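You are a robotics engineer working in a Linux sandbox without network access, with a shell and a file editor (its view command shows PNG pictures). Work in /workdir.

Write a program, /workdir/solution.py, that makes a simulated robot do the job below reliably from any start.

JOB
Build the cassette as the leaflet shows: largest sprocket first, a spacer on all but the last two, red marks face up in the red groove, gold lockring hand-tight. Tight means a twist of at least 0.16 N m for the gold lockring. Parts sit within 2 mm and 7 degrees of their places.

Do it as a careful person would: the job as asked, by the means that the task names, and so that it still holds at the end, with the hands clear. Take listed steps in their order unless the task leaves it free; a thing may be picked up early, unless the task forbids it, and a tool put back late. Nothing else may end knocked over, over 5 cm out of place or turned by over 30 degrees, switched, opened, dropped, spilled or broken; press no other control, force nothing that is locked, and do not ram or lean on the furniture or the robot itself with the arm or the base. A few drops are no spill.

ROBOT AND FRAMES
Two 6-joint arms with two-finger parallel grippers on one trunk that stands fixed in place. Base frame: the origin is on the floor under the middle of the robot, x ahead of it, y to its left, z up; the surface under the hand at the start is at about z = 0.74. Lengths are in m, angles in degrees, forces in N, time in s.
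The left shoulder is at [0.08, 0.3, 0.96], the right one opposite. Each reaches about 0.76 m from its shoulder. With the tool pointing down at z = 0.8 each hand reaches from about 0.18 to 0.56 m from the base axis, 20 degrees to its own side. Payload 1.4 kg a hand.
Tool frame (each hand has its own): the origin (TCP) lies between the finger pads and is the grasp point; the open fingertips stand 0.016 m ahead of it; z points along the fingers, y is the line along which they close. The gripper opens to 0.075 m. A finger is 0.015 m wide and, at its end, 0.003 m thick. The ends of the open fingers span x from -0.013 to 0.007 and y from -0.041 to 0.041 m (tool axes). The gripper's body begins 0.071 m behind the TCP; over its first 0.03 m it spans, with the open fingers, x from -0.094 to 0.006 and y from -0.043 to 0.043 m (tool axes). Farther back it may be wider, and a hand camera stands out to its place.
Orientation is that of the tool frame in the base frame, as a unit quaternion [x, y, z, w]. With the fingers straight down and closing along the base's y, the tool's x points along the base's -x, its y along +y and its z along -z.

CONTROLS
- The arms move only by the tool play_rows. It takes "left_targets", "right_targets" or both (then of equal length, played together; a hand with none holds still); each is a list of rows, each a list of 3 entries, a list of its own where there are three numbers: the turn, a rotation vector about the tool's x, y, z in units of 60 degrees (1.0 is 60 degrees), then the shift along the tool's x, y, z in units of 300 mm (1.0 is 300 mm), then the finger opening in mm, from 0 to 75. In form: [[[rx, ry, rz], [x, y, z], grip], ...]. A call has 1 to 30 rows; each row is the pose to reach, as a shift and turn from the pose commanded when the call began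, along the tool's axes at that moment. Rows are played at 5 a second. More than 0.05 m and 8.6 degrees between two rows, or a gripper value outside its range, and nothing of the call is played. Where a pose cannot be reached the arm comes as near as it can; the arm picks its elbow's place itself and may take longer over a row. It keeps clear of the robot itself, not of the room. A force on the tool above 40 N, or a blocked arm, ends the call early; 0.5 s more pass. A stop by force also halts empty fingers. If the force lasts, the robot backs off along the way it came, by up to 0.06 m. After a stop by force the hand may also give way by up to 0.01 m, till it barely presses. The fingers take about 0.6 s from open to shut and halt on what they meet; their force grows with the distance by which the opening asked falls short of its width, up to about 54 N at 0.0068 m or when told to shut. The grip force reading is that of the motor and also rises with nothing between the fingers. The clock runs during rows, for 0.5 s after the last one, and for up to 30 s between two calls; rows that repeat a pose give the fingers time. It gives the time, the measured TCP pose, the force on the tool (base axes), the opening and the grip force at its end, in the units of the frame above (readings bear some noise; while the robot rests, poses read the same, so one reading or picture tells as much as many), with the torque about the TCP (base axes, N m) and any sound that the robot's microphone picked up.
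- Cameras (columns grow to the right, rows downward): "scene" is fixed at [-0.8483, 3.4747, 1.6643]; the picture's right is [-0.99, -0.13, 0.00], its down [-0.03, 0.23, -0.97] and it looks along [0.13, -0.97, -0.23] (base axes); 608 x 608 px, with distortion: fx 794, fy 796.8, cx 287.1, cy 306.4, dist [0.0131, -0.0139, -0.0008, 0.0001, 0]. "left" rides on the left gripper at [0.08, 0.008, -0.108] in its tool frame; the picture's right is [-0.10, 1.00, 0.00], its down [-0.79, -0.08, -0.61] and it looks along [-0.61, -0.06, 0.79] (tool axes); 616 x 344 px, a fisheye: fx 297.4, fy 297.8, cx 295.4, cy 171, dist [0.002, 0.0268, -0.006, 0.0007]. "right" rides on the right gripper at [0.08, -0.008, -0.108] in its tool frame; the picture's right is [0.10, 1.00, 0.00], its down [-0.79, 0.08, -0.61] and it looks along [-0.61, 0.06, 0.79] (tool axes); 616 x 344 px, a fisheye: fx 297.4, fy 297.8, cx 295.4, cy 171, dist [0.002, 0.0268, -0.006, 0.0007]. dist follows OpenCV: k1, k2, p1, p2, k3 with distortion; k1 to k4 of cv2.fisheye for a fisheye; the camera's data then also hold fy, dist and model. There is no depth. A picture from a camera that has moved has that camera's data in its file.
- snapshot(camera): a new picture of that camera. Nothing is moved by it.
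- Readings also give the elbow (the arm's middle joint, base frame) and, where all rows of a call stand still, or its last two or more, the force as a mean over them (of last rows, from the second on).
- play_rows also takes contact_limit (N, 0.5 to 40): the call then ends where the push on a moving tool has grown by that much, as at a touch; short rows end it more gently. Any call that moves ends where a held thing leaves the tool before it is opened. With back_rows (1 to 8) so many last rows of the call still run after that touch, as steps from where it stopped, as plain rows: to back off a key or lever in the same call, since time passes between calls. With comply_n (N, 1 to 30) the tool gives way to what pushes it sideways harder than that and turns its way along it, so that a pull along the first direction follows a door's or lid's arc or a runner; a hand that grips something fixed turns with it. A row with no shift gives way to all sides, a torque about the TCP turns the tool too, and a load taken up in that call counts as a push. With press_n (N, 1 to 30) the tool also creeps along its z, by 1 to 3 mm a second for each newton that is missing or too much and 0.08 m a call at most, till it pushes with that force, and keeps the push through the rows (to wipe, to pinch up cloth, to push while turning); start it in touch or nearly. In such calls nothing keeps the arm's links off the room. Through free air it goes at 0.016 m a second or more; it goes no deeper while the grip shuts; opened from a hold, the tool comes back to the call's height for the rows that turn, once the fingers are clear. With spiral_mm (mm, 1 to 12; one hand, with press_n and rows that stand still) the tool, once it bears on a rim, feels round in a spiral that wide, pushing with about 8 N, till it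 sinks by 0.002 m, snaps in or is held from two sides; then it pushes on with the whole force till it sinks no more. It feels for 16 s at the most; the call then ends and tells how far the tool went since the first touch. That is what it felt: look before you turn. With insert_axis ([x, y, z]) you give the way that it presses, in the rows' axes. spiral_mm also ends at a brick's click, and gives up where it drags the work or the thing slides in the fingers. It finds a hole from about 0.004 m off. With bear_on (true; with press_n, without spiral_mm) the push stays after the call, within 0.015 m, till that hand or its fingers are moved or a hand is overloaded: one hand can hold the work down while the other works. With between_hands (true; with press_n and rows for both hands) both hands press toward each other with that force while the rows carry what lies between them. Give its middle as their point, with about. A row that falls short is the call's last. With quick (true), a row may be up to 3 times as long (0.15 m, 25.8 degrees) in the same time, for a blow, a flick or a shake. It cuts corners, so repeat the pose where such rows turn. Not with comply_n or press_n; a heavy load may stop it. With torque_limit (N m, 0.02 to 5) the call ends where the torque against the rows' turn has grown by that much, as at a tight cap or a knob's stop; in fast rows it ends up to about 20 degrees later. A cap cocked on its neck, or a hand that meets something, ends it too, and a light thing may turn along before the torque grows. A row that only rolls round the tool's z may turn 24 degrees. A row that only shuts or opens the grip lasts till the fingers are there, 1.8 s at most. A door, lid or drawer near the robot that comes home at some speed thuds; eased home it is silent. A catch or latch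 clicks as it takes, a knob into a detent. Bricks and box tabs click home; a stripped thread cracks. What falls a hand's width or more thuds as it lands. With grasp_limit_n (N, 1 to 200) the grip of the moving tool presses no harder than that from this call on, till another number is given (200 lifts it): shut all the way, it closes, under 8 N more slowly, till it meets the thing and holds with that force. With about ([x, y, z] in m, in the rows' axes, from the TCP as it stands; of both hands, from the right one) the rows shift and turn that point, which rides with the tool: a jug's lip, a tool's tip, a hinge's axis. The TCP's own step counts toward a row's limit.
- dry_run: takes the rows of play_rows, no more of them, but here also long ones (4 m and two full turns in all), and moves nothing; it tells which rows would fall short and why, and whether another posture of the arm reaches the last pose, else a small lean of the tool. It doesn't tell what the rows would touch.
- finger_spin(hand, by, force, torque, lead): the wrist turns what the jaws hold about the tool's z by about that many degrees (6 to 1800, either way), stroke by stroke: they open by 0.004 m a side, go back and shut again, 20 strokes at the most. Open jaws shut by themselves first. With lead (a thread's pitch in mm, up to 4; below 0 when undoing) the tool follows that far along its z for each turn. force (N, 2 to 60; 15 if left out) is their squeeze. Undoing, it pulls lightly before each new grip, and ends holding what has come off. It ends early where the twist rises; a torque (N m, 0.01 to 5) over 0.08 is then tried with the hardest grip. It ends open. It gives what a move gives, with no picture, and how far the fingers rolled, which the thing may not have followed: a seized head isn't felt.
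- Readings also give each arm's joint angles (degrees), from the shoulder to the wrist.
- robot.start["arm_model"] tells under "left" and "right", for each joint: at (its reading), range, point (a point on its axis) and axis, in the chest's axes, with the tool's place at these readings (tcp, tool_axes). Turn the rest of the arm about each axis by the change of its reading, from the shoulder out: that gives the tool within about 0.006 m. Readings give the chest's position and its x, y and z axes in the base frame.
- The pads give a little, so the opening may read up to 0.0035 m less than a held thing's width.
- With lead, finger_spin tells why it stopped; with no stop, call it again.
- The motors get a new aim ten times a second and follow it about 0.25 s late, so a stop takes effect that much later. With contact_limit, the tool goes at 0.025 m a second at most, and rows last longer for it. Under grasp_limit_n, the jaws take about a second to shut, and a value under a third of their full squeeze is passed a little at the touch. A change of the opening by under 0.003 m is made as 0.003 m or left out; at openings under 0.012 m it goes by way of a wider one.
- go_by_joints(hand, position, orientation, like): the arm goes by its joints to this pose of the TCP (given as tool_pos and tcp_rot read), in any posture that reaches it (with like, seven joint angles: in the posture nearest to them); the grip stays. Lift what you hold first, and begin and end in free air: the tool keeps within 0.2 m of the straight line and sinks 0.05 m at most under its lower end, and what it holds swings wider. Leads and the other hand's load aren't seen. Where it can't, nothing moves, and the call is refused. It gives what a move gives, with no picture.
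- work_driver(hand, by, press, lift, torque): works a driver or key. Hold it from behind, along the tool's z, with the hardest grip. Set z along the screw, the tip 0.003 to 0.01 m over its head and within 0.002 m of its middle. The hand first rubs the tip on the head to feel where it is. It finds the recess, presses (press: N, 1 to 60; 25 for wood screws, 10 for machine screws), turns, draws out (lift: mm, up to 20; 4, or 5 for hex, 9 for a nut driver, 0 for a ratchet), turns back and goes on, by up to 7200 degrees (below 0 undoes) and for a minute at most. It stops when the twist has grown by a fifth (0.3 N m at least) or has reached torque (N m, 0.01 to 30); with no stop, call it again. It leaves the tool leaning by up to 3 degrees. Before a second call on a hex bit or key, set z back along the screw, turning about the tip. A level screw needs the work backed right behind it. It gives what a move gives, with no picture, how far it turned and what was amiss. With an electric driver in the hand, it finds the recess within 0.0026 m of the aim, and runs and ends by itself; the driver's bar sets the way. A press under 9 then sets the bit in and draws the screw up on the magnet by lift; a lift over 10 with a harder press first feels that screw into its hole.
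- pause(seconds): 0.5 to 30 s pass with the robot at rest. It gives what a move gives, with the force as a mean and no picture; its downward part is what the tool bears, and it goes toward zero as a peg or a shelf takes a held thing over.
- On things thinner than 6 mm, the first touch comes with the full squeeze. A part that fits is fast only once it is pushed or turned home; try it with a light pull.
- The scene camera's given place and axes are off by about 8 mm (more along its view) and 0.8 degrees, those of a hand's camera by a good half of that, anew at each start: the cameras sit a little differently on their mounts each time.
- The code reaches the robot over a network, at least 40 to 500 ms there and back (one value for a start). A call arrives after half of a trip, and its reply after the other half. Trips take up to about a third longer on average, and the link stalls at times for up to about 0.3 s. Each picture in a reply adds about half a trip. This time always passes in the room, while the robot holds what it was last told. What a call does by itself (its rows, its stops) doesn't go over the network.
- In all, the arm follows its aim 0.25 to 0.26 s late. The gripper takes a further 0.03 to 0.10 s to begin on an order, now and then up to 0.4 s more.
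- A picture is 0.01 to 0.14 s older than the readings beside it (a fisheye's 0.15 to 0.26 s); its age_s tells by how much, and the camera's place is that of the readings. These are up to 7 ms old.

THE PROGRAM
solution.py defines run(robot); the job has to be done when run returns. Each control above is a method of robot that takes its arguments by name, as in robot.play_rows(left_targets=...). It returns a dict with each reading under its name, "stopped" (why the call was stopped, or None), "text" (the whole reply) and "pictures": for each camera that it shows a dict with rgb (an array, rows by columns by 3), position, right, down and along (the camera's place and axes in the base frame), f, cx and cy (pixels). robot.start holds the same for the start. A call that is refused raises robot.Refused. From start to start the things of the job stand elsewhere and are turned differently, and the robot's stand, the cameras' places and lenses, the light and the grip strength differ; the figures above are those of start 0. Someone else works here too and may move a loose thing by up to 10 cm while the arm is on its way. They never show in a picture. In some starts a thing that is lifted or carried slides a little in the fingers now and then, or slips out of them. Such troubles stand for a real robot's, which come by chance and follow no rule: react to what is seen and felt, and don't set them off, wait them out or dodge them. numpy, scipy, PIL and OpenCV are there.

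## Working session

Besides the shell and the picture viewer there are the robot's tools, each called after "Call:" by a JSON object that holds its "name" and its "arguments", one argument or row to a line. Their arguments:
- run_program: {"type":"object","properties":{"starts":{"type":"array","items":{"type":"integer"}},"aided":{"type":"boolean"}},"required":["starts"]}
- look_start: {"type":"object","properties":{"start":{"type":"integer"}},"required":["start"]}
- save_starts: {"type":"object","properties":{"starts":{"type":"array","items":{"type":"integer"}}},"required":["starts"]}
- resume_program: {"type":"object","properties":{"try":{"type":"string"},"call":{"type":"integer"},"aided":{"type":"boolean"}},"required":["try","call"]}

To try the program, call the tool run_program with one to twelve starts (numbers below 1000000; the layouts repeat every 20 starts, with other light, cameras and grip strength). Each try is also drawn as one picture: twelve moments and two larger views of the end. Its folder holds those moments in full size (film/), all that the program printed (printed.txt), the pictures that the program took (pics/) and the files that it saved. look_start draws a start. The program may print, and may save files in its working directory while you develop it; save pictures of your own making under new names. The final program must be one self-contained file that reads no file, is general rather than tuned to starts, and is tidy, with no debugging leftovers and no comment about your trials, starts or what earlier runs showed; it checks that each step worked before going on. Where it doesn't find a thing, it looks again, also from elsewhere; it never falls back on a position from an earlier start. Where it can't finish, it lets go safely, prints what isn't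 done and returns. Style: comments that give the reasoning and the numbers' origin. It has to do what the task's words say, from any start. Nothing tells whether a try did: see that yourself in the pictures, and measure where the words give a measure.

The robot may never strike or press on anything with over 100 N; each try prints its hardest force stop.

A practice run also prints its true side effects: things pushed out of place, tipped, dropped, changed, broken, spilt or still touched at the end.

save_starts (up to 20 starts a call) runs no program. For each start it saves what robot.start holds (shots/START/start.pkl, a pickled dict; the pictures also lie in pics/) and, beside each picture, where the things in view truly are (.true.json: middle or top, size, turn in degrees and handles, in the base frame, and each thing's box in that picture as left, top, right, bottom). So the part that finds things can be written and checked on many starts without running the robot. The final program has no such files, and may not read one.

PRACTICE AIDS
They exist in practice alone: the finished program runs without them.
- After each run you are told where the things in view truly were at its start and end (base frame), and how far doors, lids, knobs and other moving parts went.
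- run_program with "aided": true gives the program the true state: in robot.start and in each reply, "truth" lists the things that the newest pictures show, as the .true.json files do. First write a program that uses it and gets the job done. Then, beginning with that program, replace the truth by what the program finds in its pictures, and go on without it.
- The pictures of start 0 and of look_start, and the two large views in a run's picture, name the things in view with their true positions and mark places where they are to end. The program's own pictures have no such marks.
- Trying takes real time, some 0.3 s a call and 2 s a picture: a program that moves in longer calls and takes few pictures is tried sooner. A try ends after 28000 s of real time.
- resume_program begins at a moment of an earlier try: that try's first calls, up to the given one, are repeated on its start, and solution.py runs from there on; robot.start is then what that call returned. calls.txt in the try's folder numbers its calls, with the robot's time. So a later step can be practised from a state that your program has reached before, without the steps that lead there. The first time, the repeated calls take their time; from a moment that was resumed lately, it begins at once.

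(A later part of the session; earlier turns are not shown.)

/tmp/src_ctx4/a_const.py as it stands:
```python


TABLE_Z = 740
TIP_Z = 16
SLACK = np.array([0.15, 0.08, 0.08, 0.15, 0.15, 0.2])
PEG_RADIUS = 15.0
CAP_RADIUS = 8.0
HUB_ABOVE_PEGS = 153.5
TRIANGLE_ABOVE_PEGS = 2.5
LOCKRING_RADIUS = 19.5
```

```bash
cd /workdir; cat src/a_base.py src/a_const.py src/a_dev.py src/b_arm.py
```

```text
import cv2
import numpy as np
from scipy.optimize import least_squares
from scipy.spatial.transform import Rotation

# ---------------------------------------------------------------------------
# Poses: 4 x 4 matrices, lengths in mm, angles in degrees
# ---------------------------------------------------------------------------

UP = np.array([0.0, 0.0, 1.0])


class Trouble(Exception):
    """A step did not work; the text says what was seen or felt."""


def unit(vector):
    vector = np.asarray(vector, float)
    return vector / np.linalg.norm(vector, axis=-1, keepdims=True)


def pose(place=(0, 0, 0), turn=(0, 0, 0)):
    """Pose from a place and a rotation vector."""
    result = np.eye(4)
    result[:3, :3] = cv2.Rodrigues(np.radians(np.asarray(turn, float)))[0]
    result[:3, 3] = place
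    return result


def frame(place, z_axis, x_hint):
    """Pose with the given z axis and its x axis as near to the hint as can be."""
    z_axis = unit(z_axis)
    x_axis = unit(x_hint - z_axis * (z_axis @ x_hint))
    result = pose(place)
    result[:3, :3] = np.c_[x_axis, np.cross(z_axis, x_axis), z_axis]
    return result


def placed(where, points):
    return np.asarray(points, float) @ where[:3, :3].T + where[:3, 3]


def moved(where, shift=(0, 0, 0), turn=(0, 0, 0), about=None):
    """The pose turned about a point (its own origin if none) and shifted, in base axes."""
    about = where[:3, 3] if about is None else np.asarray(about, float)
    return pose(about + shift, turn) @ pose(-about) @ where


def difference(goal, now):
    """Shift and rotation vector, in base axes, that take `now` to `goal`."""
    turn = Rotation.from_matrix(goal[:3, :3] @ now[:3, :3].T).as_rotvec(degrees=True)
    return np.r_[goal[:3, 3] - now[:3, 3], turn]


def level(azimuth):
    """Level unit vector(s) at an azimuth."""
    angle = np.radians(azimuth)
    return np.stack([np.cos(angle), np.sin(angle), 0 * angle], -1)


def azimuth(vector):
    return np.degrees(np.arctan2(vector[1], vector[0]))


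def wrapped(angle, period=360):
    return (angle + period / 2) % period - period / 2


norm = np.linalg.norm
inverse = np.linalg.inv


TABLE_Z = 740
TIP_Z = 16
SLACK = np.array([0.15, 0.08, 0.08, 0.15, 0.15, 0.2])
PEG_RADIUS = 15.0
CAP_RADIUS = 7.7
HUB_ABOVE_PEGS = 153.5
TRIANGLE_ABOVE_PEGS = 2.5
LOCKRING_RADIUS = 19.3
RACKED = (32, 28, 24, 21, 18, 16, 14)
SMALLEST = 12
SPACERS = 6
SPROCKET_THICKNESS, SPACER_THICKNESS, SMALLEST_THICKNESS = 1.8, 3.0, 5.0
BODY_LENGTH = 35.0
MARK_RADIUS = 20.7
SPACER_RADIUS = 21.0
PEDESTAL_RADIUS = 20.5
PEG_HEIGHT = 13.5
SMALLEST_MARK_RADIUS = 18.4
FLANGE = 5.0
THREAD_PITCH = 1.06
STROKE_TORQUE, TIGHTENING_TORQUE = 0.3, 0.4
RACK_THICKNESS = 13.0
DEV = {}  #D
def say(*a): DEV['r'].say(*a) if DEV else None  #D
def note(p, outline, where): DEV['r'].note('fit', outline=outline, where=where, pic=p.n) if DEV else None  #D
def truth(name):  #D
    T = getattr(DEV.get('r'), '__dict__', {}).get('truth', {}); hub = T.get('hub stand')  #D
    S = sorted([t for k, t in T.items() if hub and t.get('centre', [0, 0, 0])[2] > .875 and 'leaf' not in k], key=lambda t: t['centre'][2])  #D
    return [(t['name'][:12], np.round(1000 * np.array(t['centre']) - [1000 * hub['centre'][0], 1000 * hub['centre'][1], 919]).tolist(), t.get('yaw'), t.get('tilt')) for t in S[-1:]]  #D


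# ---------------------------------------------------------------------------
# One arm: its model, and motion that makes up for the joints' friction
# ---------------------------------------------------------------------------

# play_rows allows 50 mm and 8.6 degrees a row, and 30 rows a call.
ROW_MM, ROW_DEGREES, ROWS = 40, 6.5, 30
OPEN = 75
STIFFNESS = np.array([1.4, 1.4, 1.45, 0.25, 0.18, 0.17])       # N m a degree; torque readings over the joints' lag
HAND_CENTRE = (-35, 0, -90)     # about where the hand's weight acts, tool axes


class Arm:
    """Joint angles are always in terms of the readings; `true` poses are where
    the hand really is, going by the errors that the survey has measured."""

    def __init__(self, robot, side):
        self.robot, self.side = robot, side
        self.outward = 1 if side == "left" else -1
        model = robot.start["arm_model"][side]
        limits = np.array(model["range"], float)
        self.real = limits[:, 1] > limits[:, 0]          # the list holds one dummy joint
        self.low, self.high = limits[self.real].T
        # The elbow is straight at 14 degrees; short of that the hand can still be steered.
        self.low[2] = 19
        chest = 1000 * np.array(robot.start["chest position"])
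        self.rest = np.array(model["at"], float)[self.real]
        self.points = 1000 * np.array(model["point"])[self.real] + chest
        self.axes = unit(np.array(model["axis"])[self.real])
        self.cross = np.cross(np.eye(3), self.axes[:, None])
        tool_axes = np.array(model["tool_axes"])
        self.rest_tool = frame(1000 * np.array(model["tcp"]) + chest, tool_axes[2], tool_axes[0])
        self.offset = np.zeros(6)       # true less read joint angles
        self.play = np.zeros(6)         # slack that the hand's weight takes up
        self.focal = 1.0                # true over given focal length
        self.grip = OPEN
        self.read(robot.start)
        self.given_mount = inverse(self.tool(self.joints)) @ camera_pose(robot.start["pictures"][side])
        self.mount = self.finger_mount = self.given_mount.copy()
        self.command = self.joints.copy()
        self.command_known, self.stopped = False, None

    # --- model

    def links(self, joints):
        """How each link has moved from the model's posture; takes stacks of postures."""
        angle = np.radians(joints - self.rest)[..., None, None]
        turns = np.eye(3) + np.sin(angle) * self.cross + (1 - np.cos(angle)) * self.cross @ self.cross
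        links = np.zeros(turns.shape[:-2] + (4, 4))
        links[..., :3, :3], links[..., 3, 3] = turns, 1
        links[..., :3, 3] = self.points - (turns @ self.points[:, :, None])[..., 0]
        for i in range(1, 6):
            links[..., i, :, :] = links[..., i - 1, :, :] @ links[..., i, :, :]
        return links

    def tool(self, joints):
        return self.links(joints)[..., 5, :, :] @ self.rest_tool

    def hinges(self, joints):
        """Points on the joints' axes, the axes, and the tool's pose."""
        links = self.links(joints)
        turns = links[..., :3, :3]
        points = (turns @ self.points[:, :, None])[..., 0] + links[..., :3, 3]
        return points, (turns @ self.axes[:, :, None])[..., 0], links[..., 5, :, :] @ self.rest_tool

    def jacobian(self, joints):
        points, axes, tool = self.hinges(joints)
        return np.vstack([np.radians(np.cross(axes, tool[:3, 3] - points)).T, axes.T]), tool

    def weight_side(self, joints):
        """For each joint, -1 to 1: the side of its slack on which the hand's weight lays it."""
        points, axes, tool = self.hinges(joints)
        centre = tool[..., None, :3, :3] @ np.array(HAND_CENTRE, float) + tool[..., None, :3, 3]
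        lever = (np.cross(centre - points, -UP) * axes).sum(-1)
        return np.tanh(lever / 5)

    def errors(self, joints):
        return self.offset + self.play * self.weight_side(joints)

    def true(self, joints=None):
        joints = self.joints if joints is None else joints
        return self.tool(joints + self.errors(joints))

    def solve(self, goal, seed=None, margin=1.5):
        """Joint readings that truly put the tool at the goal; None if out of reach."""
        joints = np.array(self.joints if seed is None else seed, float)
        weights = np.array([1, 1, 1, 3, 3, 3.0])          # a degree counts as 3 mm
        for _ in range(60):
            jacobian, tool = self.jacobian(joints + self.errors(joints))
            miss = difference(goal, tool) * weights
            if norm(miss) < 0.01:
                return joints
            jacobian *= weights[:, None]
            step = np.linalg.solve(jacobian.T @ jacobian + 1e-3 * norm(miss) * np.eye(6), jacobian.T @ miss)
            joints = np.clip(joints + step * min(1, 20 / abs(step).max()), self.low + margin, self.high - margin)
        return None

    # --- readings

    def read(self, reply):
        """Take in a reply. The joints read to 0.1 degrees, a millimetre at the
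        hand, so they are refined with the tool's place, which reads to 0.1 mm."""
        side = self.side
        rough = np.array(reply[side + "_joint angles"], float)[self.real]
        jacobian, tool = self.jacobian(rough)
        miss = 1000 * np.array(reply[side + "_tool_pos"]) - tool[:3, 3]
        shifts = jacobian[:3]
        self.joints = rough + shifts.T @ np.linalg.solve(shifts @ shifts.T + 2 * np.eye(3), miss)
        self.opening = 1000 * reply[side + "_opening"]
        self.squeeze = reply[side + "_finger_force"]
        self.force = np.array(reply[side + "_contact_force"], float)
        self.torque = np.array(reply[side + "_ft_torque"], float)

    # --- motion

    def synchronise(self):
        """Rows count from the commanded pose, which can't be read. At the start
        and after a stop, an absolute move to where the hand stands fixes it."""
        tool = self.tool(self.joints)
        like = np.zeros(len(self.real))
        like[self.real] = self.joints
        self.command, self.command_known = self.joints.copy(), True
        self.read(self.robot.go_by_joints(
            hand=self.side, position=(tool[:3, 3] / 1000).tolist(),
            orientation=Rotation.from_matrix(tool[:3, :3]).as_quat().tolist(), like=like.tolist()))

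    def play_commands(self, commands, **options):
        """Play joint commands, one to a row. Tells whether all were played."""
        for first in range(0, len(commands), ROWS):
            batch = commands[first:first + ROWS]
            steps = inverse(self.tool(self.command)) @ self.tool(np.array(batch))
            turns = Rotation.from_matrix(steps[:, :3, :3]).as_rotvec(degrees=True)
            rows = [[(turn / 60).tolist(), (step[:3, 3] / 300).tolist(), float(self.grip)]
                    for turn, step in zip(turns, steps)]
            reply = self.robot.play_rows(**{self.side + "_targets": rows}, **options)
            self.read(reply)
            self.command, self.stopped = batch[-1], reply["stopped"]
            if reply["stopped"] or "out of reach" in reply["text"]:
                self.command, self.command_known = self.joints.copy(), False
                return False
        return True

    def follow(self, path, speed=ROW_MM, rest=2, **options):
        """Command the postures in turn, at `speed` mm a row, then rest for some rows."""
        if not self.command_known:
            self.synchronise()
        commands, here = [], self.command
        for posture in path:
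            change = posture - here
            tools = self.tool(here + np.linspace(0, 1, 21)[:, None] * change)
            shift = norm(np.diff(tools[:, :3, 3], axis=0), axis=1).max()
            turn = Rotation.from_matrix(tools[1:, :3, :3] @ inverse(tools[:-1, :3, :3])).magnitude().max()
            count = int(20 * max(shift / speed, np.degrees(turn) / ROW_DEGREES * ROW_MM / max(speed, 10))) + 1
            commands += [here + change * k / count for k in range(1, count + 1)]
            here = posture
        return self.play_commands(commands + commands[-1:] * rest, **options)

    def line(self, goals):
        """Postures along straight lines through true poses; None if they leave the arm's reach."""
        start, path = self.true(self.command), [self.command]
        for goal in goals:
            way = difference(goal, start)
            count = int(max(norm(way[:3]) / 8, norm(way[3:]) / 4)) + 1
            for k in range(1, count + 1):
                path.append(self.solve(moved(start, way[:3] * k / count, way[3:] * k / count), path[-1], margin=0.7))
                if path[-1] is None:
                    return None
            start = goal
        return path[1:]

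    def try_slide(self, *goals, speed=8, **options):
        """Command the hand along straight lines through true poses. Tells whether it went unstopped."""
        path = self.line(goals)
        if path is None:
            raise Trouble(f"the {self.side} hand can't reach {goals[-1][:3, 3].round()}")
        return self.follow(path, speed, **options)

    def slide(self, *goals, **options):
        if not self.try_slide(*goals, **options):
            raise Trouble(f"the {self.side} hand was stopped: {self.stopped or 'out of reach'}")

    def lag(self):
        return difference(self.true(self.command), self.true())

    def led(self, goal, lag=None):
        """The command for a goal, if the hand trails it as it trails its command now."""
        lag = self.lag() if lag is None else lag
        return moved(goal, lag[:3], lag[3:])

    def pushing(self, goal, force):
        """The joint command with which the soft joints hold the hand at the goal while it exerts a force."""
        joints = self.solve(goal)
        if joints is None:
            raise Trouble(f"the {self.side} hand can't reach {goal[:3, 3].round()}")
        torques = np.degrees(force @ self.jacobian(joints + self.errors(joints))[0][:3]) / 1000
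        return np.clip(joints + torques / STIFFNESS, self.low + 0.7, self.high - 0.7)

    def lower_to(self, goal, within, speed=5):
        """Come down on a true pose, in free air, to within so many mm.

        The joints stick and slip, so a small nudge either does nothing or jumps.
        Coming down anew with a corrected aim ends more alike each time."""
        self.slide(self.led(goal), speed=speed)
        for _ in range(4):
            if norm(difference(goal, self.true())[:3]) < within:
                break
            aim = self.led(goal)
            self.slide(moved(aim, 12 * UP), aim, speed=4)

    def set_grip(self, opening, **options):
        self.grip = opening
        self.follow([self.command], rest=5, **options)

    def look(self):
        return Picture(self, self.robot.snapshot(camera=self.side)["pictures"][self.side])
```

```bash
cd /workdir; cat src/c_pic.py src/d_fit.py src/e_shapes.py
```

```text
# ---------------------------------------------------------------------------
# Pictures
# ---------------------------------------------------------------------------

def camera_pose(data):
    return frame(1000 * np.array(data["position"]), data["along"], np.array(data["right"]))


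class Picture:
    """A fisheye picture, with the camera's place corrected by the arm's known errors."""

    def __init__(self, arm, data):
        self.arm, self.joints = arm, arm.joints.copy()
        self.rgb = data["rgb"].astype(np.float32)
        self.given_focal = np.array([data["f"], data["fy"]])
        self.centre = np.array([data["cx"], data["cy"]])
        self.bend = np.r_[np.array(data["dist"])[::-1], 1]
        self.read_tool = camera_pose(data) @ inverse(arm.given_mount)
        self.grain = None
        self.correct()

    def correct(self, slack=0):
        arm = self.arm
        self.focal = self.given_focal * arm.focal
        true = arm.tool(self.joints + arm.errors(self.joints) + slack)
        self.tool = true @ inverse(arm.tool(self.joints)) @ self.read_tool
        self.camera = self.tool @ arm.mount

    def project(self, points):
        """Pixels of points in the base frame (the model of cv2.fisheye)."""
        local = (points - self.camera[:3, 3]) @ self.camera[:3, :3]
        off_axis = np.maximum(norm(local[..., :2], axis=-1, keepdims=True), 1e-9)
        angle = np.arctan2(off_axis, local[..., 2:])
        return self.centre + self.focal * local[..., :2] / off_axis * angle * np.polyval(self.bend, angle ** 2)

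    def rays(self, pixels):
        flat = (np.asarray(pixels, float) - self.centre) / self.focal
        angle = bent = np.maximum(norm(flat, axis=-1, keepdims=True), 1e-9)
        for _ in range(6):
            angle = bent / np.polyval(self.bend, angle ** 2)
        return np.concatenate([flat / bent * np.sin(angle), np.cos(angle)], -1) @ self.camera[:3, :3].T

    def on_level(self, pixels, height):
        """Where the pixels' rays meet a level plane; rays that don't go down end far away."""
        rays, eye = self.rays(pixels), self.camera[:3, 3]
        return eye + rays * (eye[2] - height) / np.maximum(-rays[..., 2:], 1e-3)

    def inside(self, pixels, border=4):
        size = np.array(self.rgb.shape[1::-1])
        return ((pixels >= border) & (pixels < size - border)).all(-1)

    def sample(self, pixels, image=None):
        pixels = pixels.astype(np.float32)
        image = self.rgb if image is None else image
        return cv2.remap(image, pixels[..., 0], pixels[..., 1], cv2.INTER_CUBIC, borderMode=cv2.BORDER_REPLICATE)

    def edge_directions(self):
        """For each pixel: how clear an edge it shows (0 to 1), times cosine and sine of twice its normal's angle."""
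        if self.grain is None:
            across, down = (cv2.Sobel(self.rgb, -1, *order, scale=1 / 8) for order in ((1, 0), (0, 1)))
            energy = cv2.GaussianBlur((across ** 2 + down ** 2).sum(2), (0, 0), 1.1) + 6 ** 2
            doubled = np.dstack([(across ** 2 - down ** 2).sum(2), 2 * (across * down).sum(2)])
            self.grain = cv2.GaussianBlur(doubled, (0, 0), 1.1) / energy[..., None]
        return self.grain

    # --- coloured patches

    def redness(self):
        red, green, blue = cv2.split(self.rgb)
        return (red - np.maximum(green, blue) - abs(green - blue)) / (red + 30)

    def goldness(self):
        red, green, blue = cv2.split(self.rgb)
        return np.minimum(red - blue, 2.2 * (green - blue)) / (red + 30)

    def rims(self, mask, least):
        """Outer rims (pixels) of the mask's patches that lie wholly in the picture."""
        found = cv2.findContours(mask.astype(np.uint8), cv2.RETR_LIST, cv2.CHAIN_APPROX_NONE)[0]
        outer = [rim[:, 0] for rim in found if len(rim) >= least and cv2.contourArea(rim, True) <= 0]
        return [rim for rim in outer if len(rim) < 600 and self.inside(rim, 2).all()]

    def red_spots(self):
        """Middle (pixel) of each small red patch, and the mean colour round it."""
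        redness, spots = self.redness(), []
        for rim in self.rims(redness > 0.2, 4):
            (left, top), (right, bottom) = rim.min(0) - 2, rim.max(0) + 3
            if max(right - left, bottom - top) < 45 and redness[top:bottom, left:right].max() > 0.28:
                weight = np.clip(redness[top:bottom, left:right] - 0.08, 0, None) * self.rgb[top:bottom, left:right, 0]
                rows, columns = np.mgrid[top:bottom, left:right]
                middle = np.array([(weight * columns).sum(), (weight * rows).sum()]) / weight.sum()
                around = middle + (rim - middle) + 4 * unit(rim - middle + 1e-6)
                spots.append((middle, np.median(self.sample(around[None])[0], axis=0)))
        return spots

    def round_patches(self, image, levels, height, radius, tolerance, roundness=0.06):
        """Middles (pixels) of patches that, laid on the level plane, are circles of about that radius."""
        found = []
        for threshold in levels:
            for rim in self.rims(image > threshold, 20):
                flat = self.on_level(rim, height)[:, :2]
                mean = flat.mean(0)
                if abs(norm(flat - mean, axis=1).mean() / radius - 1) > tolerance:
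                    continue
                # An ellipse, since the camera's tilt may be known badly.
                middle, sides, angle = cv2.fitEllipse((flat - mean).astype(np.float32))
                local = (flat - mean - middle) @ pose(turn=(0, 0, angle))[:2, :2] / np.maximum(sides, 1e-3) * 2
                error = norm(local, axis=1).std()
                if error < roundness and min(sides) > (1 - 1.3 * tolerance) * max(sides):
                    found.append((error, self.project(np.r_[mean + middle, height])))
        best = []
        for _, pixel in sorted(found, key=lambda entry: entry[0]):
            if all(norm(pixel - other) > 5 for other in best):
                best.append(pixel)
        return best


# ---------------------------------------------------------------------------
# Fitting a known outline to a picture
# ---------------------------------------------------------------------------
# An outline is an array of rows: point (3), tangent (3), direction out of the
# material (3), and shade: 1 where the material is the lighter side of the edge,
# -1 where it is the darker one, 0 where that depends on the light.

def edge(points, tangents, outward, shade):
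    points = np.asarray(points, float)
    return np.c_[points, unit(tangents) + 0 * points, unit(outward) + 0 * points, np.full(len(points), shade)]


def stroke(start, end, count, outward, shade=0):
    shares = (np.arange(count) + 0.5)[:, None] / count
    return edge(start + shares * np.subtract(end, start), np.subtract(end, start), outward, shade)


def circle(radius, height, count, shade=0, hole=False, middle=(0, 0, 0)):
    angles = np.arange(count) * 360 / count
    spokes = level(angles)
    return edge(middle + radius * spokes + height * UP, level(angles + 90), -spokes if hole else spokes, shade)


def outline_in(picture, outline, where):
    """Pixels of the outline, and the edges' normals in the picture."""
    points = placed(where, outline[:, :3])
    pixels = picture.project(points)
    along = unit(picture.project(points + 0.1 * outline[:, 3:6] @ where[:3, :3].T) - pixels + 1e-9)
    out = picture.project(points + 0.1 * outline[:, 6:9] @ where[:3, :3].T) - pixels
    normals = along[:, ::-1] * (1, -1)
    return pixels, normals * np.where((normals * out).sum(1) < 0, -1, 1)[:, None]


def edge_strengths(picture, pixels, normals, shades, span):
    """Offsets along the normals, and how sharply the colour changes at each."""
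    offsets = np.arange(-span - 0.75, span + 0.76, 0.25)
    lines = pixels[:, None] + offsets[:, None] * normals[:, None]
    sideways = 0.8 * normals[:, None, ::-1] * (1, -1)
    colours = sum(picture.sample(lines + k * sideways) for k in (-1, 0, 1)) / 3
    change = colours[:, 6:] - colours[:, :-6]
    strength = norm(change, axis=2)
    return offsets[3:-3], np.where(shades[:, None] * change.sum(2) <= 0, strength, 0)


def slid(picture, outline, where, span):
    """The pose shifted across the line of sight, by up to `span` pixels, to where most edges agree."""
    pixels, normals = outline_in(picture, outline, where)
    seen = picture.inside(pixels)
    offsets, strength = edge_strengths(picture, pixels[seen], normals[seen], outline[seen, 9], 1.5 * span + 1)
    # One strong edge must not outvote many faint ones.
    votes = cv2.GaussianBlur(strength ** 2 / (strength ** 2 + 25 ** 2), (9, 1), 2.5)
    votes -= cv2.blur(votes, (25, 1))
    steps = np.arange(-span, span + 0.1, 0.5)
    shifts = np.stack(np.meshgrid(steps, steps), -1).reshape(-1, 2)
    columns = np.round((shifts @ normals[seen].T - offsets[0]) * 4).astype(int)
    scores = votes[np.arange(seen.sum()), columns].mean(1) * (1 - 0.15 * (norm(shifts, axis=1) / span) ** 2)
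    return onto_pixel(picture, where, outline[seen, :3].mean(0), shift=shifts[scores.argmax()]), scores.max()


def onto_pixel(picture, where, point, pixel=None, shift=0):
    """The pose shifted across the line of sight so that one of its points shows at that pixel."""
    point, eye = placed(where, point), picture.camera[:3, 3]
    pixel = picture.project(point) + shift if pixel is None else pixel
    return moved(where, eye + picture.rays(pixel) * norm(point - eye) - point)


class Edges:
    """The edges that a picture shows within `span` pixels of an outline."""

    def __init__(self, picture, outline, where, span):
        pixels, normals = outline_in(picture, outline, where)
        seen = picture.inside(pixels)
        self.picture, self.points, self.normals = picture, outline[seen, :3], normals[seen]
        self.pixels, self.trust = pixels[seen], np.zeros(seen.sum())
        if not seen.any():
            return
        offsets, strength = edge_strengths(picture, self.pixels, self.normals, outline[seen, 9], span + 0.25)
        before, here, after = strength[:, :-2], strength[:, 1:-1], strength[:, 2:]
        peaks = np.where((here >= before) & (here > after), here, 0)
        pick = np.arange(len(peaks)), (np.sqrt(peaks) * np.exp(-(offsets[1:-1] / span) ** 2)).argmax(1)
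        bend = np.minimum(before[pick] - 2 * here[pick] + after[pick], -1e-6)
        found = offsets[1:-1][pick[1]] + 0.25 * np.clip(0.5 * (before[pick] - after[pick]) / bend, -1, 1)
        self.pixels = self.pixels + found[:, None] * self.normals
        # Steps of under 10 grey levels are the picture's grain.
        self.trust = np.clip((peaks[pick] - 10) / 25, 0, 1)

    def misses(self, where):
        return ((self.picture.project(placed(where, self.points)) - self.pixels) * self.normals).sum(1)


def fit(views, guess, spread, start=None, spans=(3, 2, 1.5, 1.5)):
    """Pose at which outlines lie on the edges of pictures, and the share of them that does.

    `views` lists (picture, outline). `spread` tells how far the guess may be off:
    mm along and degrees about its own axes. The search begins at `start`."""
    spread = np.asarray(spread, float)
    change = np.zeros(6) if start is None else difference(inverse(guess) @ start, np.eye(4))
    for span in spans:
        edges = [Edges(picture, outline, guess @ pose(change[:3], change[3:]), span) for picture, outline in views]
        trust = np.concatenate([found.trust for found in edges])
        if len(trust) < 8:
            return guess, 0.0

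        def misses(values):
            return np.concatenate([found.misses(guess @ pose(values[:3], values[3:])) for found in edges])

        miss = misses(change)
        slopes = np.stack([misses(change + 0.01 * step) - miss for step in np.eye(6)], 1) / 0.01
        for _ in range(3):
            weights = trust / (1 + (miss / (0.4 * span)) ** 2) ** 2 / 0.5 ** 2      # an edge is good to half a pixel
            system = slopes.T @ (weights[:, None] * slopes) + np.diag(spread ** -2)
            change = change - np.linalg.solve(system, slopes.T @ (weights * miss) + change / spread ** 2)
            miss = misses(change)
    return guess @ pose(change[:3], change[3:]), np.mean((trust > 0) & (abs(miss) < 0.7))


def find(picture, outline, guess, spread, reach_pixels=12, spans=(3, 2, 1.5, 1.5)):
    """Like `fit`, for a thing that may show some pixels away from where it is expected."""
    if picture.inside(picture.project(placed(guess, outline[:, :3]))).sum() < 8:
        return guess, 0.0
    return fit([(picture, outline)], guess, spread, slid(picture, outline, guess, reach_pixels)[0], spans)


def matched(picture, outline, where, span):
    """Score (0 to 1) and pose of the best shift across the line of sight, by up to `span` pixels.
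    Unlike `slid` it copes with teeth that are more than a few pixels off."""
    pixels, normals = outline_in(picture, outline, where)
    seen = picture.inside(pixels, -span)
    if seen.sum() < 0.3 * len(outline):
        return 0.0, where
    spots = pixels[seen].round().astype(int)
    corner, size = spots.min(0), np.ptp(spots, axis=0) + 1
    angles = 2 * np.arctan2(normals[seen, 1], normals[seen, 0])
    pattern = np.zeros((size[1], size[0], 2), np.float32)
    np.add.at(pattern, tuple((spots - corner).T[::-1]), np.c_[np.cos(angles), np.sin(angles)] / len(outline))
    window = cv2.warpAffine(picture.edge_directions(), np.c_[np.eye(2), span - corner], tuple((size + 2 * span).tolist()))
    _, score, _, place = cv2.minMaxLoc(cv2.matchTemplate(window, pattern, cv2.TM_CCORR))
    return score, onto_pixel(picture, where, outline[:, :3].mean(0), shift=np.subtract(place, span))


# ---------------------------------------------------------------------------
# Outlines of the fingers and the parts, measured in close-up pictures
# ---------------------------------------------------------------------------

# The outer ridge of a shut finger on the camera's side, from its tip backward (tool axes).
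RIDGE = np.array([[6.4, 1.76, 12.3], [6.9, 6.25, -14.0], [7.0, 19.1, -45.0]])


def finger_outline(opening):
    parts = []
    for side in (1, -1):
        tip, bend, root = (RIDGE + (0, opening / 2, 0)) * (1, side, 1)
        parts += [stroke(tip, bend, 12, (0, side, 0), -1), stroke(bend, root, 20, (0, side, 0), -1),
                  stroke(tip + (0, -0.4 * side, 0.7), tip + (0, -1.2 * side, 0.7), 2, (0, 0, 1), -1)]
    return np.vstack(parts)


def arc(radius, first, last, count, hole=False, shade=0, height=0):
    angles = first + (np.arange(count) + 0.5) / count * (last - first)
    spokes = level(angles)
    return edge(radius * spokes + height * UP, level(angles + 90), -spokes if hole else spokes, shade)


def bore_outline():
    """Nine tabs and the notches between them; the wide tab with the red mark points along -x."""
    parts = [arc(TAB_RADIUS, 169, 191, 3, True, 1)]
    for middle in range(-160, 161, 40):
        first, last = max(middle - 10.5, -165.5), min(middle + 10.5, 165.5)
        parts.append(arc(NOTCH_RADIUS, first + 3, last - 3, 3, True, 1))
        if middle < 160:
            parts.append(arc(TAB_RADIUS, last + 3, last + 16, 3, True, 1))
        for angle, way in ((first, 90), (last, -90)):
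            parts.append(stroke(TAB_RADIUS * level(angle), NOTCH_RADIUS * level(angle), 1, level(angle + way), 1))
    return np.vstack(parts)


TAB_RADIUS, NOTCH_RADIUS = 16.2, 17.45


def pitch_radius(teeth):
    return 12.7 / 2 / np.sin(np.pi / teeth)          # half-inch chain


def teeth_outline(teeth):
    """Tip, flanks and root of every tooth."""
    shares, heights = [0, 0.08, 0.24, 0.36, 0.5, 0.64, 0.76, 0.92], [2.5, 2.4, -0.7, -3.0, -3.9, -3.0, -0.7, 2.4]
    angles = 180 + (np.arange(teeth)[:, None] + shares).ravel() * 360 / teeth
    points = (pitch_radius(teeth) + np.tile(heights, teeth))[:, None] * level(angles)
    tangents = np.roll(points, -1, 0) - np.roll(points, 1, 0)
    return edge(points, tangents, np.cross(tangents, UP), 0)[::2]


def hidden(picture, points, tool, opening):
    """Which points a hand hides from the camera, going by a box round each finger and one round its body."""
    shares = np.r_[0, 0.02, 0.05, 0.09, 0.14, np.arange(0.2, 0.8, 0.05)][:, None, None]
    x, y, z = np.moveaxis(placed(inverse(tool), points + shares * (picture.camera[:3, 3] - points)), -1, 0)
    back, out = TIP_Z - z, abs(y) - opening / 2
    thickness = np.interp(back, (0, 30, 60), (3, 6.5, 19))
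    finger = (back > -2) & (x > -10 - 0.7 * back) & (out > -2) & (out < thickness + 2)
    body = (z < -66) & (x > -98) & (abs(y) < 46)
    return ((x < 9) & (finger | body)).any(0)
```

```bash
cd /workdir; cat src/f_room.py src/g_survey.py
```

```text
# ---------------------------------------------------------------------------
# Keeping clear
# ---------------------------------------------------------------------------

# Spheres (x, y, z, radius) that cover the hand and one finger, in tool axes; from
# the given sizes and from pictures that one hand took of the other.
HAND = np.array([[-20, 20, -75, 28], [-20, -20, -75, 28], [-70, 20, -78, 30], [-70, -20, -78, 30],
                 [-44, 0, -115, 36], [-44, 0, -160, 38], [15, 0, -118, 13], [50, 0, -118, 12], [88, 0, -118, 21]], float)
FINGER = np.array([[3, 2, 11, 5], [-3, 3, -2, 10], [-10, 5, -20, 17], [-20, 8, -44, 25], [-58, 6, -54, 20]], float)
# Spheres on the arm: link, the two joints between which it lies, how far along, radius.
LIMBS = [(1, 1, 2, 0.5, 45), (1, 1, 2, 1.0, 60), (2, 2, 3, 0.25, 60), (2, 2, 3, 0.5, 52),
         (2, 2, 3, 0.75, 45), (2, 2, 3, 1.0, 48), (3, 3, 4, 0.6, 38)]
TRUNK = (pose(), (-200, -210, 0), (130, 210, 1100))


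def spheres(arm, joints, load=None):
    """Middles and radii of the spheres that cover an arm and its load, for a stack of postures."""
    points, axes, tool = arm.hinges(joints + arm.offset)
    fingers = [FINGER * (1, side, 1, 1) + (0, side * max(arm.grip, arm.opening) / 2, 0, 0) for side in (1, -1)]
    hand = np.vstack([HAND] + fingers + ([] if load is None else [load]))
    middles = [hand[:, :3] @ np.swapaxes(tool[..., :3, :3], -1, -2) + tool[..., None, :3, 3]]
    middles += [points[..., [a], :] * (1 - share) + points[..., [b], :] * share for _, a, b, share, _ in LIMBS]
    middles.append(points[..., [4], :] + 22 * axes[..., [4], :])          # the wrist's outer motor
    return np.concatenate(middles, -2), np.r_[hand[:, 3], [limb[4] for limb in LIMBS], 50]


class Room:
    """Upright boxes (pose, low corner, high corner) that the hands stay out of."""

    def __init__(self, arms):
        self.arms = arms
        self.boxes = dict(trunk=TRUNK)
        self.load = {side: None for side in arms}
        self.fence = None               # a box inside which carried parts stay, so that they can't fall far
        self.random = np.random.default_rng(0)

    def gaps(self, arm, joints, others=None):
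        """Least distances of the arm from the boxes and from the other arm (or the spheres `others`),
        and that of its load from the fence, for each posture."""
        middles, radii = spheres(arm, joints, self.load[arm.side])
        least = np.inf
        for name, (where, low, high) in self.boxes.items():
            local = placed(inverse(where), middles)
            gaps = norm(np.maximum(0, np.maximum(np.subtract(low, local), local - high)), axis=-1) - radii
            if name == "trunk":                   # the arm's root stands on it
                gaps = gaps[..., :-len(LIMBS) - 1]
            least = np.minimum(least, gaps.min(-1))
        if others is None:
            other = next(other for other in self.arms.values() if other is not arm)
            others = spheres(other, other.joints, self.load[other.side])
        gaps = norm(middles[..., None, :] - others[0], axis=-1) - radii[:, None] - others[1]
        inside = np.full_like(least, 999)
        if self.load[arm.side] is not None:
            where, low, high = self.fence
            middle = placed(inverse(where), arm.true(joints)[..., :3, :] @ np.r_[self.load[arm.side][:, :3].mean(0), 1])
            inside = np.minimum(middle - low, high - middle).min(-1)
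        return np.stack([least, gaps.min((-1, -2)), inside], -1)

    def clearance(self, arm, joints, others=None):
        return self.gaps(arm, joints, others)[..., :2].min(-1)

    def route(self, arm, goal, margins):
        """Postures that lead to the goal through free air; None if none are found."""
        start = arm.joints
        at_start, at_goal = self.gaps(arm, np.array([start, goal]))

        def free(a, b):
            way = np.linspace(a, b, int(abs(b - a).max() / 2.5) + 3)
            # Near its ends the way may be as tight as the ends themselves are.
            need = np.minimum(at_start - 2 + 0.7 * abs(way - start).max(1, keepdims=True),
                              at_goal - 2 + 0.7 * abs(way - goal).max(1, keepdims=True))
            return (self.gaps(arm, way) >= np.minimum(need, margins)).all()

        if free(start, goal):
            return [goal]
        # Ways grow from both ends by random waypoints, which stray farther as the search goes on.
        trees = [[start]], [[goal]]
        for attempt in range(500):
            tree = trees[attempt % 2]
            near = tree[self.random.integers(len(tree))][-1]
            near = near + self.random.uniform(0, 1) ** 2 * ((goal, start)[attempt % 2] - near)
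            via = np.clip(near + self.random.normal(size=6) * min(4 + attempt / 10, 25), arm.low + 4, arm.high - 4)
            if (self.gaps(arm, via) < margins).any():
                continue
            nearest = [sorted(tree, key=lambda way: norm(way[-1] - via) + 20 * len(way))[:3] for tree in trees]
            ways = [next((way + [via] for way in options if free(way[-1], via)), None) for options in nearest]
            if all(ways):
                path, rest = [start], ways[0][1:] + ways[1][-2::-1]
                while rest:
                    skipped = next((k for k in range(len(rest) - 1, 0, -1) if free(path[-1], rest[k])), 0)
                    path, rest = path + [rest[skipped]], rest[skipped + 1:]
                return path[1:]
            for tree, way in zip(trees, ways):
                tree += [way] if way else []
        return None

    def travel(self, arm, goal, margin=20, speed=ROW_MM):
        for _ in range(3):
            # The robot itself may halt an arm within 25 mm of the other one, so a wider berth is tried first.
            routes = (self.route(arm, goal, margins) for margins in ((margin, 35, 0), (margin, 18, 0), (margin, 18, -40), (10, 10, -300)))
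            path = next(filter(None, routes), None)
            if path is None:
                raise Trouble(f"the {arm.side} arm finds no free way")
            if len(path) > 1: say("route", len(path), round(sum(map(norm, np.diff([arm.joints] + path, axis=0)))), round(norm(goal - arm.joints)), np.min([self.gaps(arm, np.linspace(a, b, 30)).min(0) for a, b in zip([arm.joints] + path, path)], 0))  #D
            if arm.follow(path, speed, rest=3):
                return
            if arm.stopped:
                break
        raise Trouble(f"the {arm.side} hand was stopped on its way: {arm.stopped or 'the other arm is too near'}")


def hand_pose(place, heading, dip, roll):
    """Tool pointing along a heading and dipping below the level. At roll 0 the
    camera hangs below it; at roll 90 the camera is on its left."""
    ahead = level(heading) * np.cos(np.radians(dip)) - UP * np.sin(np.radians(dip))
    left = level(heading + 90)
    return frame(place, ahead, np.cross(left, ahead) * np.cos(np.radians(roll)) + left * np.sin(np.radians(roll)))


def reach(arm, goal, margin=4):
    """The posture, elbow up, that puts the tool at the goal; None if there is none."""
    bearing = azimuth(goal[:3, 3] - 150 * goal[:3, 2] - arm.points[0])
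    ahead, left = level(bearing), level(bearing + 90)
    dip = np.degrees(np.arctan2(-goal[2, 2], goal[:3, 2] @ ahead))
    swing = np.degrees(np.arcsin(np.clip(goal[:3, 2] @ left, -1, 1)))
    # The right arm's joints read as the mirror image of the left arm's.
    seed = np.clip([-bearing * arm.outward, 40, 90, dip - 40, 90 + swing * arm.outward, 0], arm.low + 5, arm.high - 5)
    now = arm.tool(seed)
    seed[5] = -arm.outward * np.degrees(np.arctan2(goal[:3, 0] @ now[:3, 1], goal[:3, 0] @ now[:3, 0]))
    return arm.solve(goal, np.clip(seed, arm.low + 5, arm.high - 5), margin)


def leaned(arm, tool, turn, most=30):
    """The pose turned about the fingertips, `turn` at a time, till the arm reaches it."""
    for count in range(most):
        result = moved(tool, turn=count * turn, about=placed(tool, (0, 0, TIP_Z)))
        if reach(arm, result, 2.5) is not None:
            return result
    raise Trouble(f"the {arm.side} hand can't reach {tool[:3, 3].round()}")


def watching_posture(room, arm, target, holding, busy, seed, far=150, berth=28):
    """A posture from which the arm's camera looks steeply down on the target, past the spheres
    `holding` of the other arm and clear of all those, `busy`, that it will pass through.
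    Found by sampling round the best so far."""
    middles, radii = holding
    mean, spread = np.array(seed, float), np.full(6, 15.0)
    for _ in range(14):
        joints = np.clip(mean + spread * room.random.normal(size=(250, 6)), arm.low + 3, arm.high - 3)
        cameras = arm.true(joints) @ arm.mount
        sight = target - cameras[:, :3, 3]
        distance, ray = norm(sight, axis=1), unit(sight)
        right, down, along = np.einsum("ni,nij->jn", ray, cameras[:, :3, :3])
        sideways, downward = np.degrees(np.arctan2(right, along)), np.degrees(np.arcsin(down))
        # The line of sight ends short of the fingers that hold the part.
        line = target - ray[:, None] * np.array([45, 70, 95, 120, 150])[:, None]
        free = (norm(line[:, :, None] - middles, axis=3) - radii).min((1, 2))
        cost = (np.degrees(np.arccos(-ray[:, 2])) + abs(distance - far) / 6
                # The picture spans 55 degrees to a side and 32 up; the hand's own fingers fill its lower middle.
                + 3 * np.clip(abs(sideways) - 40, 0, None) + 3 * np.clip(-downward - 17, 0, None)
                + 3 * np.clip(downward + 19 - 0.9 * abs(sideways), 0, None)
                + 2 * np.clip(10 - free, 0, None) + 2 * np.clip((22, berth, 0) - room.gaps(arm, joints, busy), 0, None).sum(1))
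        best = joints[np.argsort(cost)[:20]]
        mean, spread = best.mean(0), 1.25 * best.std(0) + 0.3
    return best[0], cost.min()


# ---------------------------------------------------------------------------
# The survey: where things are, and how the arms' readings err
# ---------------------------------------------------------------------------

def clusters(sightings, radius, least):
    """Groups of sightings (picture, pixel, place) that agree on a place, largest first."""
    groups, left = [], list(sightings)
    while left:
        places = np.array([place for _, _, place in left])
        near = norm(places[:, None] - places, axis=2) < radius
        middle = np.median(places[near[near.sum(1).argmax()]], axis=0)
        gaps = norm(places - middle, axis=1)
        # One sighting to a picture: the nearest.
        group = {left[i][0]: left[i][1] for i in np.argsort(-gaps) if gaps[i] < radius}
        if len(group) < least:
            break
        groups.append(Landmark(middle, group))
        left = [entry for entry, gap in zip(left, gaps) if gap >= radius]
    return groups


class Landmark:
    def __init__(self, place, pixels, blur=0.5):
        self.place, self.pixels, self.blur = np.array(place, float), pixels, blur


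def on_plane(pictures, find, height):
    return [(picture, pixel, picture.on_level(pixel, height)) for picture in pictures for pixel in find(picture)]


def adjust(arms, pictures, landmarks, rises=()):
    """Bundle adjustment of the arms' errors and the landmarks' places.

    `rises` lists (landmark, landmark, height of the second above the first)."""
    # For each arm: the joints' offsets (the tool is given as off by 2 to 6 degrees),
    # their slack, the camera's tilt on its mount, and its focal length. For each
    # picture: what friction leaves of the slack, joint by joint.
    arm_spread = np.r_[2, [5] * 3, 3, 3, [0.02] * 3, [0.3] * 3, [0.5] * 3, 0.004]
    spread = np.r_[arm_spread, arm_spread, np.tile(SLACK, len(pictures)), [40] * 3 * len(landmarks)]
    values = np.zeros(len(spread))
    first_landmark = 32 + 6 * len(pictures)
    starts = np.array([landmark.place for landmark in landmarks])
    for tolerance in (40, 20, 10, 5, 3, 2, 2, 2):
        system, slope = np.diag(spread ** -2.0), values / spread ** 2
        places = starts + values[first_landmark:].reshape(-1, 3)
        for number, arm in enumerate(arms.values()):
            own = values[16 * number:16 * number + 16]
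            arm.offset, arm.play, arm.focal = own[:6].copy(), own[6:12].copy(), 1 + own[15]
            arm.mount = pose((0, 0, TIP_Z), own[12:15]) @ pose((0, 0, -TIP_Z)) @ arm.finger_mount
        for number, picture in enumerate(pictures):
            arm, slack = picture.arm, 32 + 6 * number + np.arange(6)
            picture.correct(values[slack])
            seen = [k for k, landmark in enumerate(landmarks) if picture in landmark.pixels]
            pivots, axes, tool = arm.hinges(picture.joints + arm.errors(picture.joints))
            pivots, axes = np.vstack([pivots, [placed(tool, (0, 0, TIP_Z))] * 3]), np.vstack([axes, tool[:3, :3].T])
            sides = arm.weight_side(picture.joints)
            for k in seen:
                pixel = picture.project(places[k])
                by_place = (picture.project(places[k] + 0.1 * np.eye(3)) - pixel).T / 0.1
                by_turn = -by_place @ np.radians(np.cross(axes, places[k] - pivots)).T
                rows = np.c_[by_turn[:, :6], by_turn[:, :6] * sides, by_turn[:, 6:], pixel - picture.centre,
                             by_turn[:, :6], by_place] / landmarks[k].blur
                miss = (pixel - landmarks[k].pixels[picture]) / landmarks[k].blur
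                weight = 1 / (1 + (norm(miss) / tolerance) ** 2)
                used = np.r_[16 * list(arms).index(arm.side) + np.arange(16), slack, first_landmark + 3 * k + np.arange(3)]
                system[np.ix_(used, used)] += weight * rows.T @ rows
                slope[used] += weight * rows.T @ miss
        for lower, upper, rise in rises:
            pair = np.array([landmarks.index(lower), landmarks.index(upper)])
            used, row = first_landmark + 3 * pair + 2, np.array([-1, 1]) / 0.3
            system[np.ix_(used, used)] += np.outer(row, row)
            slope[used] += row * (row @ places[pair, 2] - rise / 0.3)
        values -= np.linalg.solve(system, slope)
    for landmark, place in zip(landmarks, places):
        landmark.place = place


def crossing_rays(pictures, spots, allowed):
    """Places at which the rays to the spots of at least three pictures meet."""
    owners = [picture for picture in pictures for _ in spots[picture]]
    pixels = [pixel for picture in pictures for pixel in spots[picture]]
    if len(pixels) < 3:
        return []
    eyes = np.array([picture.camera[:3, 3] for picture in owners])
    rays = np.array([picture.rays(pixel) for picture, pixel in zip(owners, pixels)])
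    a, b = np.triu_indices(len(rays), 1)
    across = np.cross(rays[a], rays[b])
    size = np.maximum((across ** 2).sum(1), 1e-9)
    depth = (np.cross(eyes[b] - eyes[a], rays[b]) * across).sum(1) / size
    places = eyes[a] + depth[:, None] * rays[a]
    good = (size > 0.01) & (depth > 50) & (abs(((eyes[b] - eyes[a]) * across).sum(1)) < 2 * np.sqrt(size))
    places = places[good & allowed(places)]
    gaps = norm(np.cross(places[:, None] - eyes, rays), axis=2)
    found = []
    while len(places):
        best = np.clip(1 - (gaps / 2.0) ** 2, 0, 1).sum(1).argmax()
        agree = np.flatnonzero(gaps[best] < 2.0)
        if len({owners[i] for i in agree}) < 3:
            break
        flattening = np.eye(3) - rays[agree, :, None] * rays[agree, None, :]
        found.append(np.linalg.solve(flattening.sum(0), np.einsum("nij,nj->i", flattening, eyes[agree])))
        gaps[:, agree] = 99
        gaps[norm(places - places[best], axis=1) < 15] = 99
    return found


def triangles(picture):
    """Red spots on blue: the triangle on the hub's stand."""
    return [pixel for pixel, around in picture.red_spots() if around[2] > 1.3 * around[0] + 5]


def white_discs(pictures, height, radius, tolerance):
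    return on_plane(pictures, lambda picture: picture.round_patches(
        picture.rgb.min(2), range(60, 230, 20), height, radius, tolerance), height)


def gold_rings(pictures, height, tolerance):
    return on_plane(pictures, lambda picture: picture.round_patches(
        picture.goldness(), (0.4, 0.5, 0.6), height, LOCKRING_RADIUS + 0.5, tolerance, 0.08), height)


def largest(name, sightings, radius):
    groups = clusters(sightings, radius, 2)
    if not groups:
        raise Trouble(f"the {name} wasn't seen")
    return groups[0]


class Board:
    """The loose board that carries the hub, the pegs and the racks.

    `hub` has its origin on the axis at the top of the freehub body, z up, and x
    pointing away from the red groove. All other places are kept in that frame."""

    def __init__(self, arms, pictures):
        # The gold ring and the stand's red triangle are one of a kind, so they can be
        # told from picture to picture while the cameras are still centimetres off.
        guess = TABLE_Z + 28
        ring = largest("lockring", gold_rings(pictures, guess, 0.35), 70)
        triangle = largest("hub stand", on_plane(pictures, triangles, guess), 70)
        ring.blur = 1.5                           # its outline takes in its side
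        adjust(arms, pictures, [ring, triangle], [(triangle, ring, 0)])
        for _ in range(2):
            pegs = clusters(white_discs(pictures, triangle.place[2] - TRIANGLE_ABOVE_PEGS, PEG_RADIUS, 0.17), 18, 3)
            for peg in pegs:
                peg.blur = 0.3
            rises = [(peg, triangle, TRIANGLE_ABOVE_PEGS) for peg in pegs]
            adjust(arms, pictures, [ring, triangle] + pegs, rises)
            rise = HUB_ABOVE_PEGS - TRIANGLE_ABOVE_PEGS
            cap = largest("hub", [entry for entry in white_discs(pictures, triangle.place[2] + rise, CAP_RADIUS, 0.25)
                                  if 25 < norm((entry[2] - triangle.place)[:2]) < 55], 10)
            adjust(arms, pictures, [ring, triangle, cap] + pegs, rises + [(triangle, cap, rise)])
        misses = [norm(picture.project(peg.place) - pixel) for peg in pegs for picture, pixel in peg.pixels.items()]
        say("pegs", len(pegs), len(misses), np.percentile(misses, [50, 90, 100]))  #D
        if len(pegs) != SPACERS + 1 or np.percentile(misses, 90) > 2:
            raise Trouble("the pictures don't agree on the pegs")
        self.hub = frame(cap.place, UP, cap.place - triangle.place)
        local = inverse(self.hub)
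        self.triangle, self.lockring = placed(local, triangle.place), placed(local, ring.place)
        # The spacers are black; the peg with the lightest ring round it holds the smallest sprocket.
        pegs.sort(key=lambda peg: np.median([
            np.median(picture.sample(picture.project(peg.place + 20 * level(np.arange(0, 360, 15)))[None]))
            for picture in peg.pixels]))
        self.pegs = [placed(local, peg.place) for peg in pegs]
        self.marks = self.racked_marks(pictures)
        self.racks = list(self.marks.values())
        self.groove_seen = False

    def racked_marks(self, pictures):
        """The red mark of each racked sprocket. They stand on one floor, so a mark's height tells the size."""
        def over_board(places):
            local = placed(inverse(self.hub), places)
            return ((local[:, 2] > -HUB_ABOVE_PEGS + 20) & (local[:, 2] < -50) & (local[:, 0] < 100)
                    & (abs(local[:, 1]) > 150) & (norm(local[:, :2], axis=1) < 400))

        spots = {picture: [pixel for pixel, _ in picture.red_spots()] for picture in pictures}
        marks = sorted((placed(inverse(self.hub), mark) for mark in crossing_rays(pictures, spots, over_board)),
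                       key=lambda place: -place[2])
        floors = [mark[2] - MARK_RADIUS - pitch_radius(teeth) for teeth, mark in zip(RACKED, marks)]
        say("floors", len(marks), np.array(floors))  #D
        if len(marks) != len(RACKED) or np.ptp(floors) > 9:
            raise Trouble("not all sprockets were seen in their racks")
        return dict(zip(RACKED, marks))

    def rack_pose(self, mark):
        """A racked sprocket stands with its mark on top and its marked face toward the robot."""
        return frame(mark - MARK_RADIUS * UP, -self.hub[:3, 0], -UP)

    def refind(self, pictures):
        """Find the moved board by the pattern of its pegs and its triangle; tells whether it was found."""
        height, pattern = self.hub[2, 3] - HUB_ABOVE_PEGS, np.array(self.pegs + [self.triangle])
        sightings = white_discs(pictures, height, PEG_RADIUS, 0.17) + on_plane(pictures, triangles, height + TRIANGLE_ABOVE_PEGS)
        seen = np.array([place[:2] for _, _, place in sightings]).reshape(-1, 2)
        if len(seen) < 12:
            return False
        options = []
        for turn in range(-45, 46):
            origins = seen[:, None] - placed(pose(turn=turn * UP), pattern)[:, :2]
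            gaps = norm(origins.reshape(-1, 1, 1, 2) - origins, axis=3)
            best = np.clip(1 - (gaps.min(2) / 9) ** 2, 0, 1).sum(1)
            options.append((best.max(), turn, origins[gaps[best.argmax()] < 9], (gaps[best.argmax()] < 9).any(0).sum()))
        score, turn, origins, matched = max(options, key=lambda option: option[0])
        hub = pose(np.r_[origins.mean(0), self.hub[2, 3]], turn * UP)
        say("refind", len(seen), round(score, 1), matched, difference(hub, self.hub))  #D
        # The pegs stand in rows of three, so four of them also fit with the board one peg off.
        if matched < 6:
            return False
        self.hub = hub
        return True

    def see_hub(self, picture):
        """The hub's pose as a picture from above shows it, from its cap and the white pegs; None if it isn't there."""
        discs = np.vstack([circle(PEG_RADIUS, 0, 24, 1, middle=peg) for peg in self.pegs])
        hub, support = find(picture, discs, self.hub, (4, 4, 1.5, 0.7, 0.7, 1.5), 12, (5, 3, 2, 1.5))
        cap, cap_support = find(picture, circle(CAP_RADIUS, 0, 32, 1), hub, (3, 3, 4, 0.01, 0.01, 0.01), 10)
        hub = onto_pixel(picture, hub, (0, 0, 0), picture.project(cap[:3, 3]))
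        say("see_hub", difference(hub, self.hub), round(support, 2), round(cap_support, 2), difference(cap, hub)[2].round(1))  #D
        # The stack and the hands hide many of the pegs.
        if support < 0.25 or cap_support < 0.7:
            return None
        if not self.groove_seen:
            # One of the flange's 16 light spoke holes is in line with the groove; they
            # give its direction far better than the triangle does.
            angles = np.arange(0, 360, 1.5)
            shades = picture.sample(picture.project(placed(hub, 25.67 * level(angles) - 40.6 * UP))[None])[0].sum(1)
            turn = pose(turn=np.degrees(np.angle(shades @ np.exp(16j * np.radians(angles)))) / 16 * UP)
            say("yaw", azimuth(turn[:3, 0]))  #D
            hub, self.hub, self.groove_seen = hub @ turn, self.hub @ turn, True
            for place in self.pegs + self.racks + [self.lockring, self.triangle]:
                place[:] = placed(inverse(turn), place)
        return hub


def find_mount(arm, opened, shut):
    """Where the camera truly sits on the hand, from the dark fingers against a light background.

    The shut fingers give the direction to their tips, the open ones the distance."""
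    views = [(opened, finger_outline(OPEN)), (shut, finger_outline(0))]
    opened.camera = shut.camera = arm.given_mount
    tips = pose((0, 0, TIP_Z))
    aligned, _ = slid(*views[1], np.eye(4), 35)
    sight = unit(placed(aligned, RIDGE[0]) - arm.given_mount[:3, 3])
    starts = [moved(aligned, sight * depth) for depth in np.arange(-30, 31.0)]
    start = max(starts, key=lambda where: Edges(*views[0], where, 2.5).trust.sum())
    views = [(picture, outline - np.r_[tips[:3, 3], np.zeros(7)]) for picture, outline in views]
    where, support = fit(views, tips, (6, 4, 6, 0.4, 0.4, 0.4), start @ tips, (8, 6, 4, 3, 2, 1.5))
    if support > 0.7:
        arm.mount = arm.finger_mount = tips @ inverse(where) @ arm.given_mount
    return support
```

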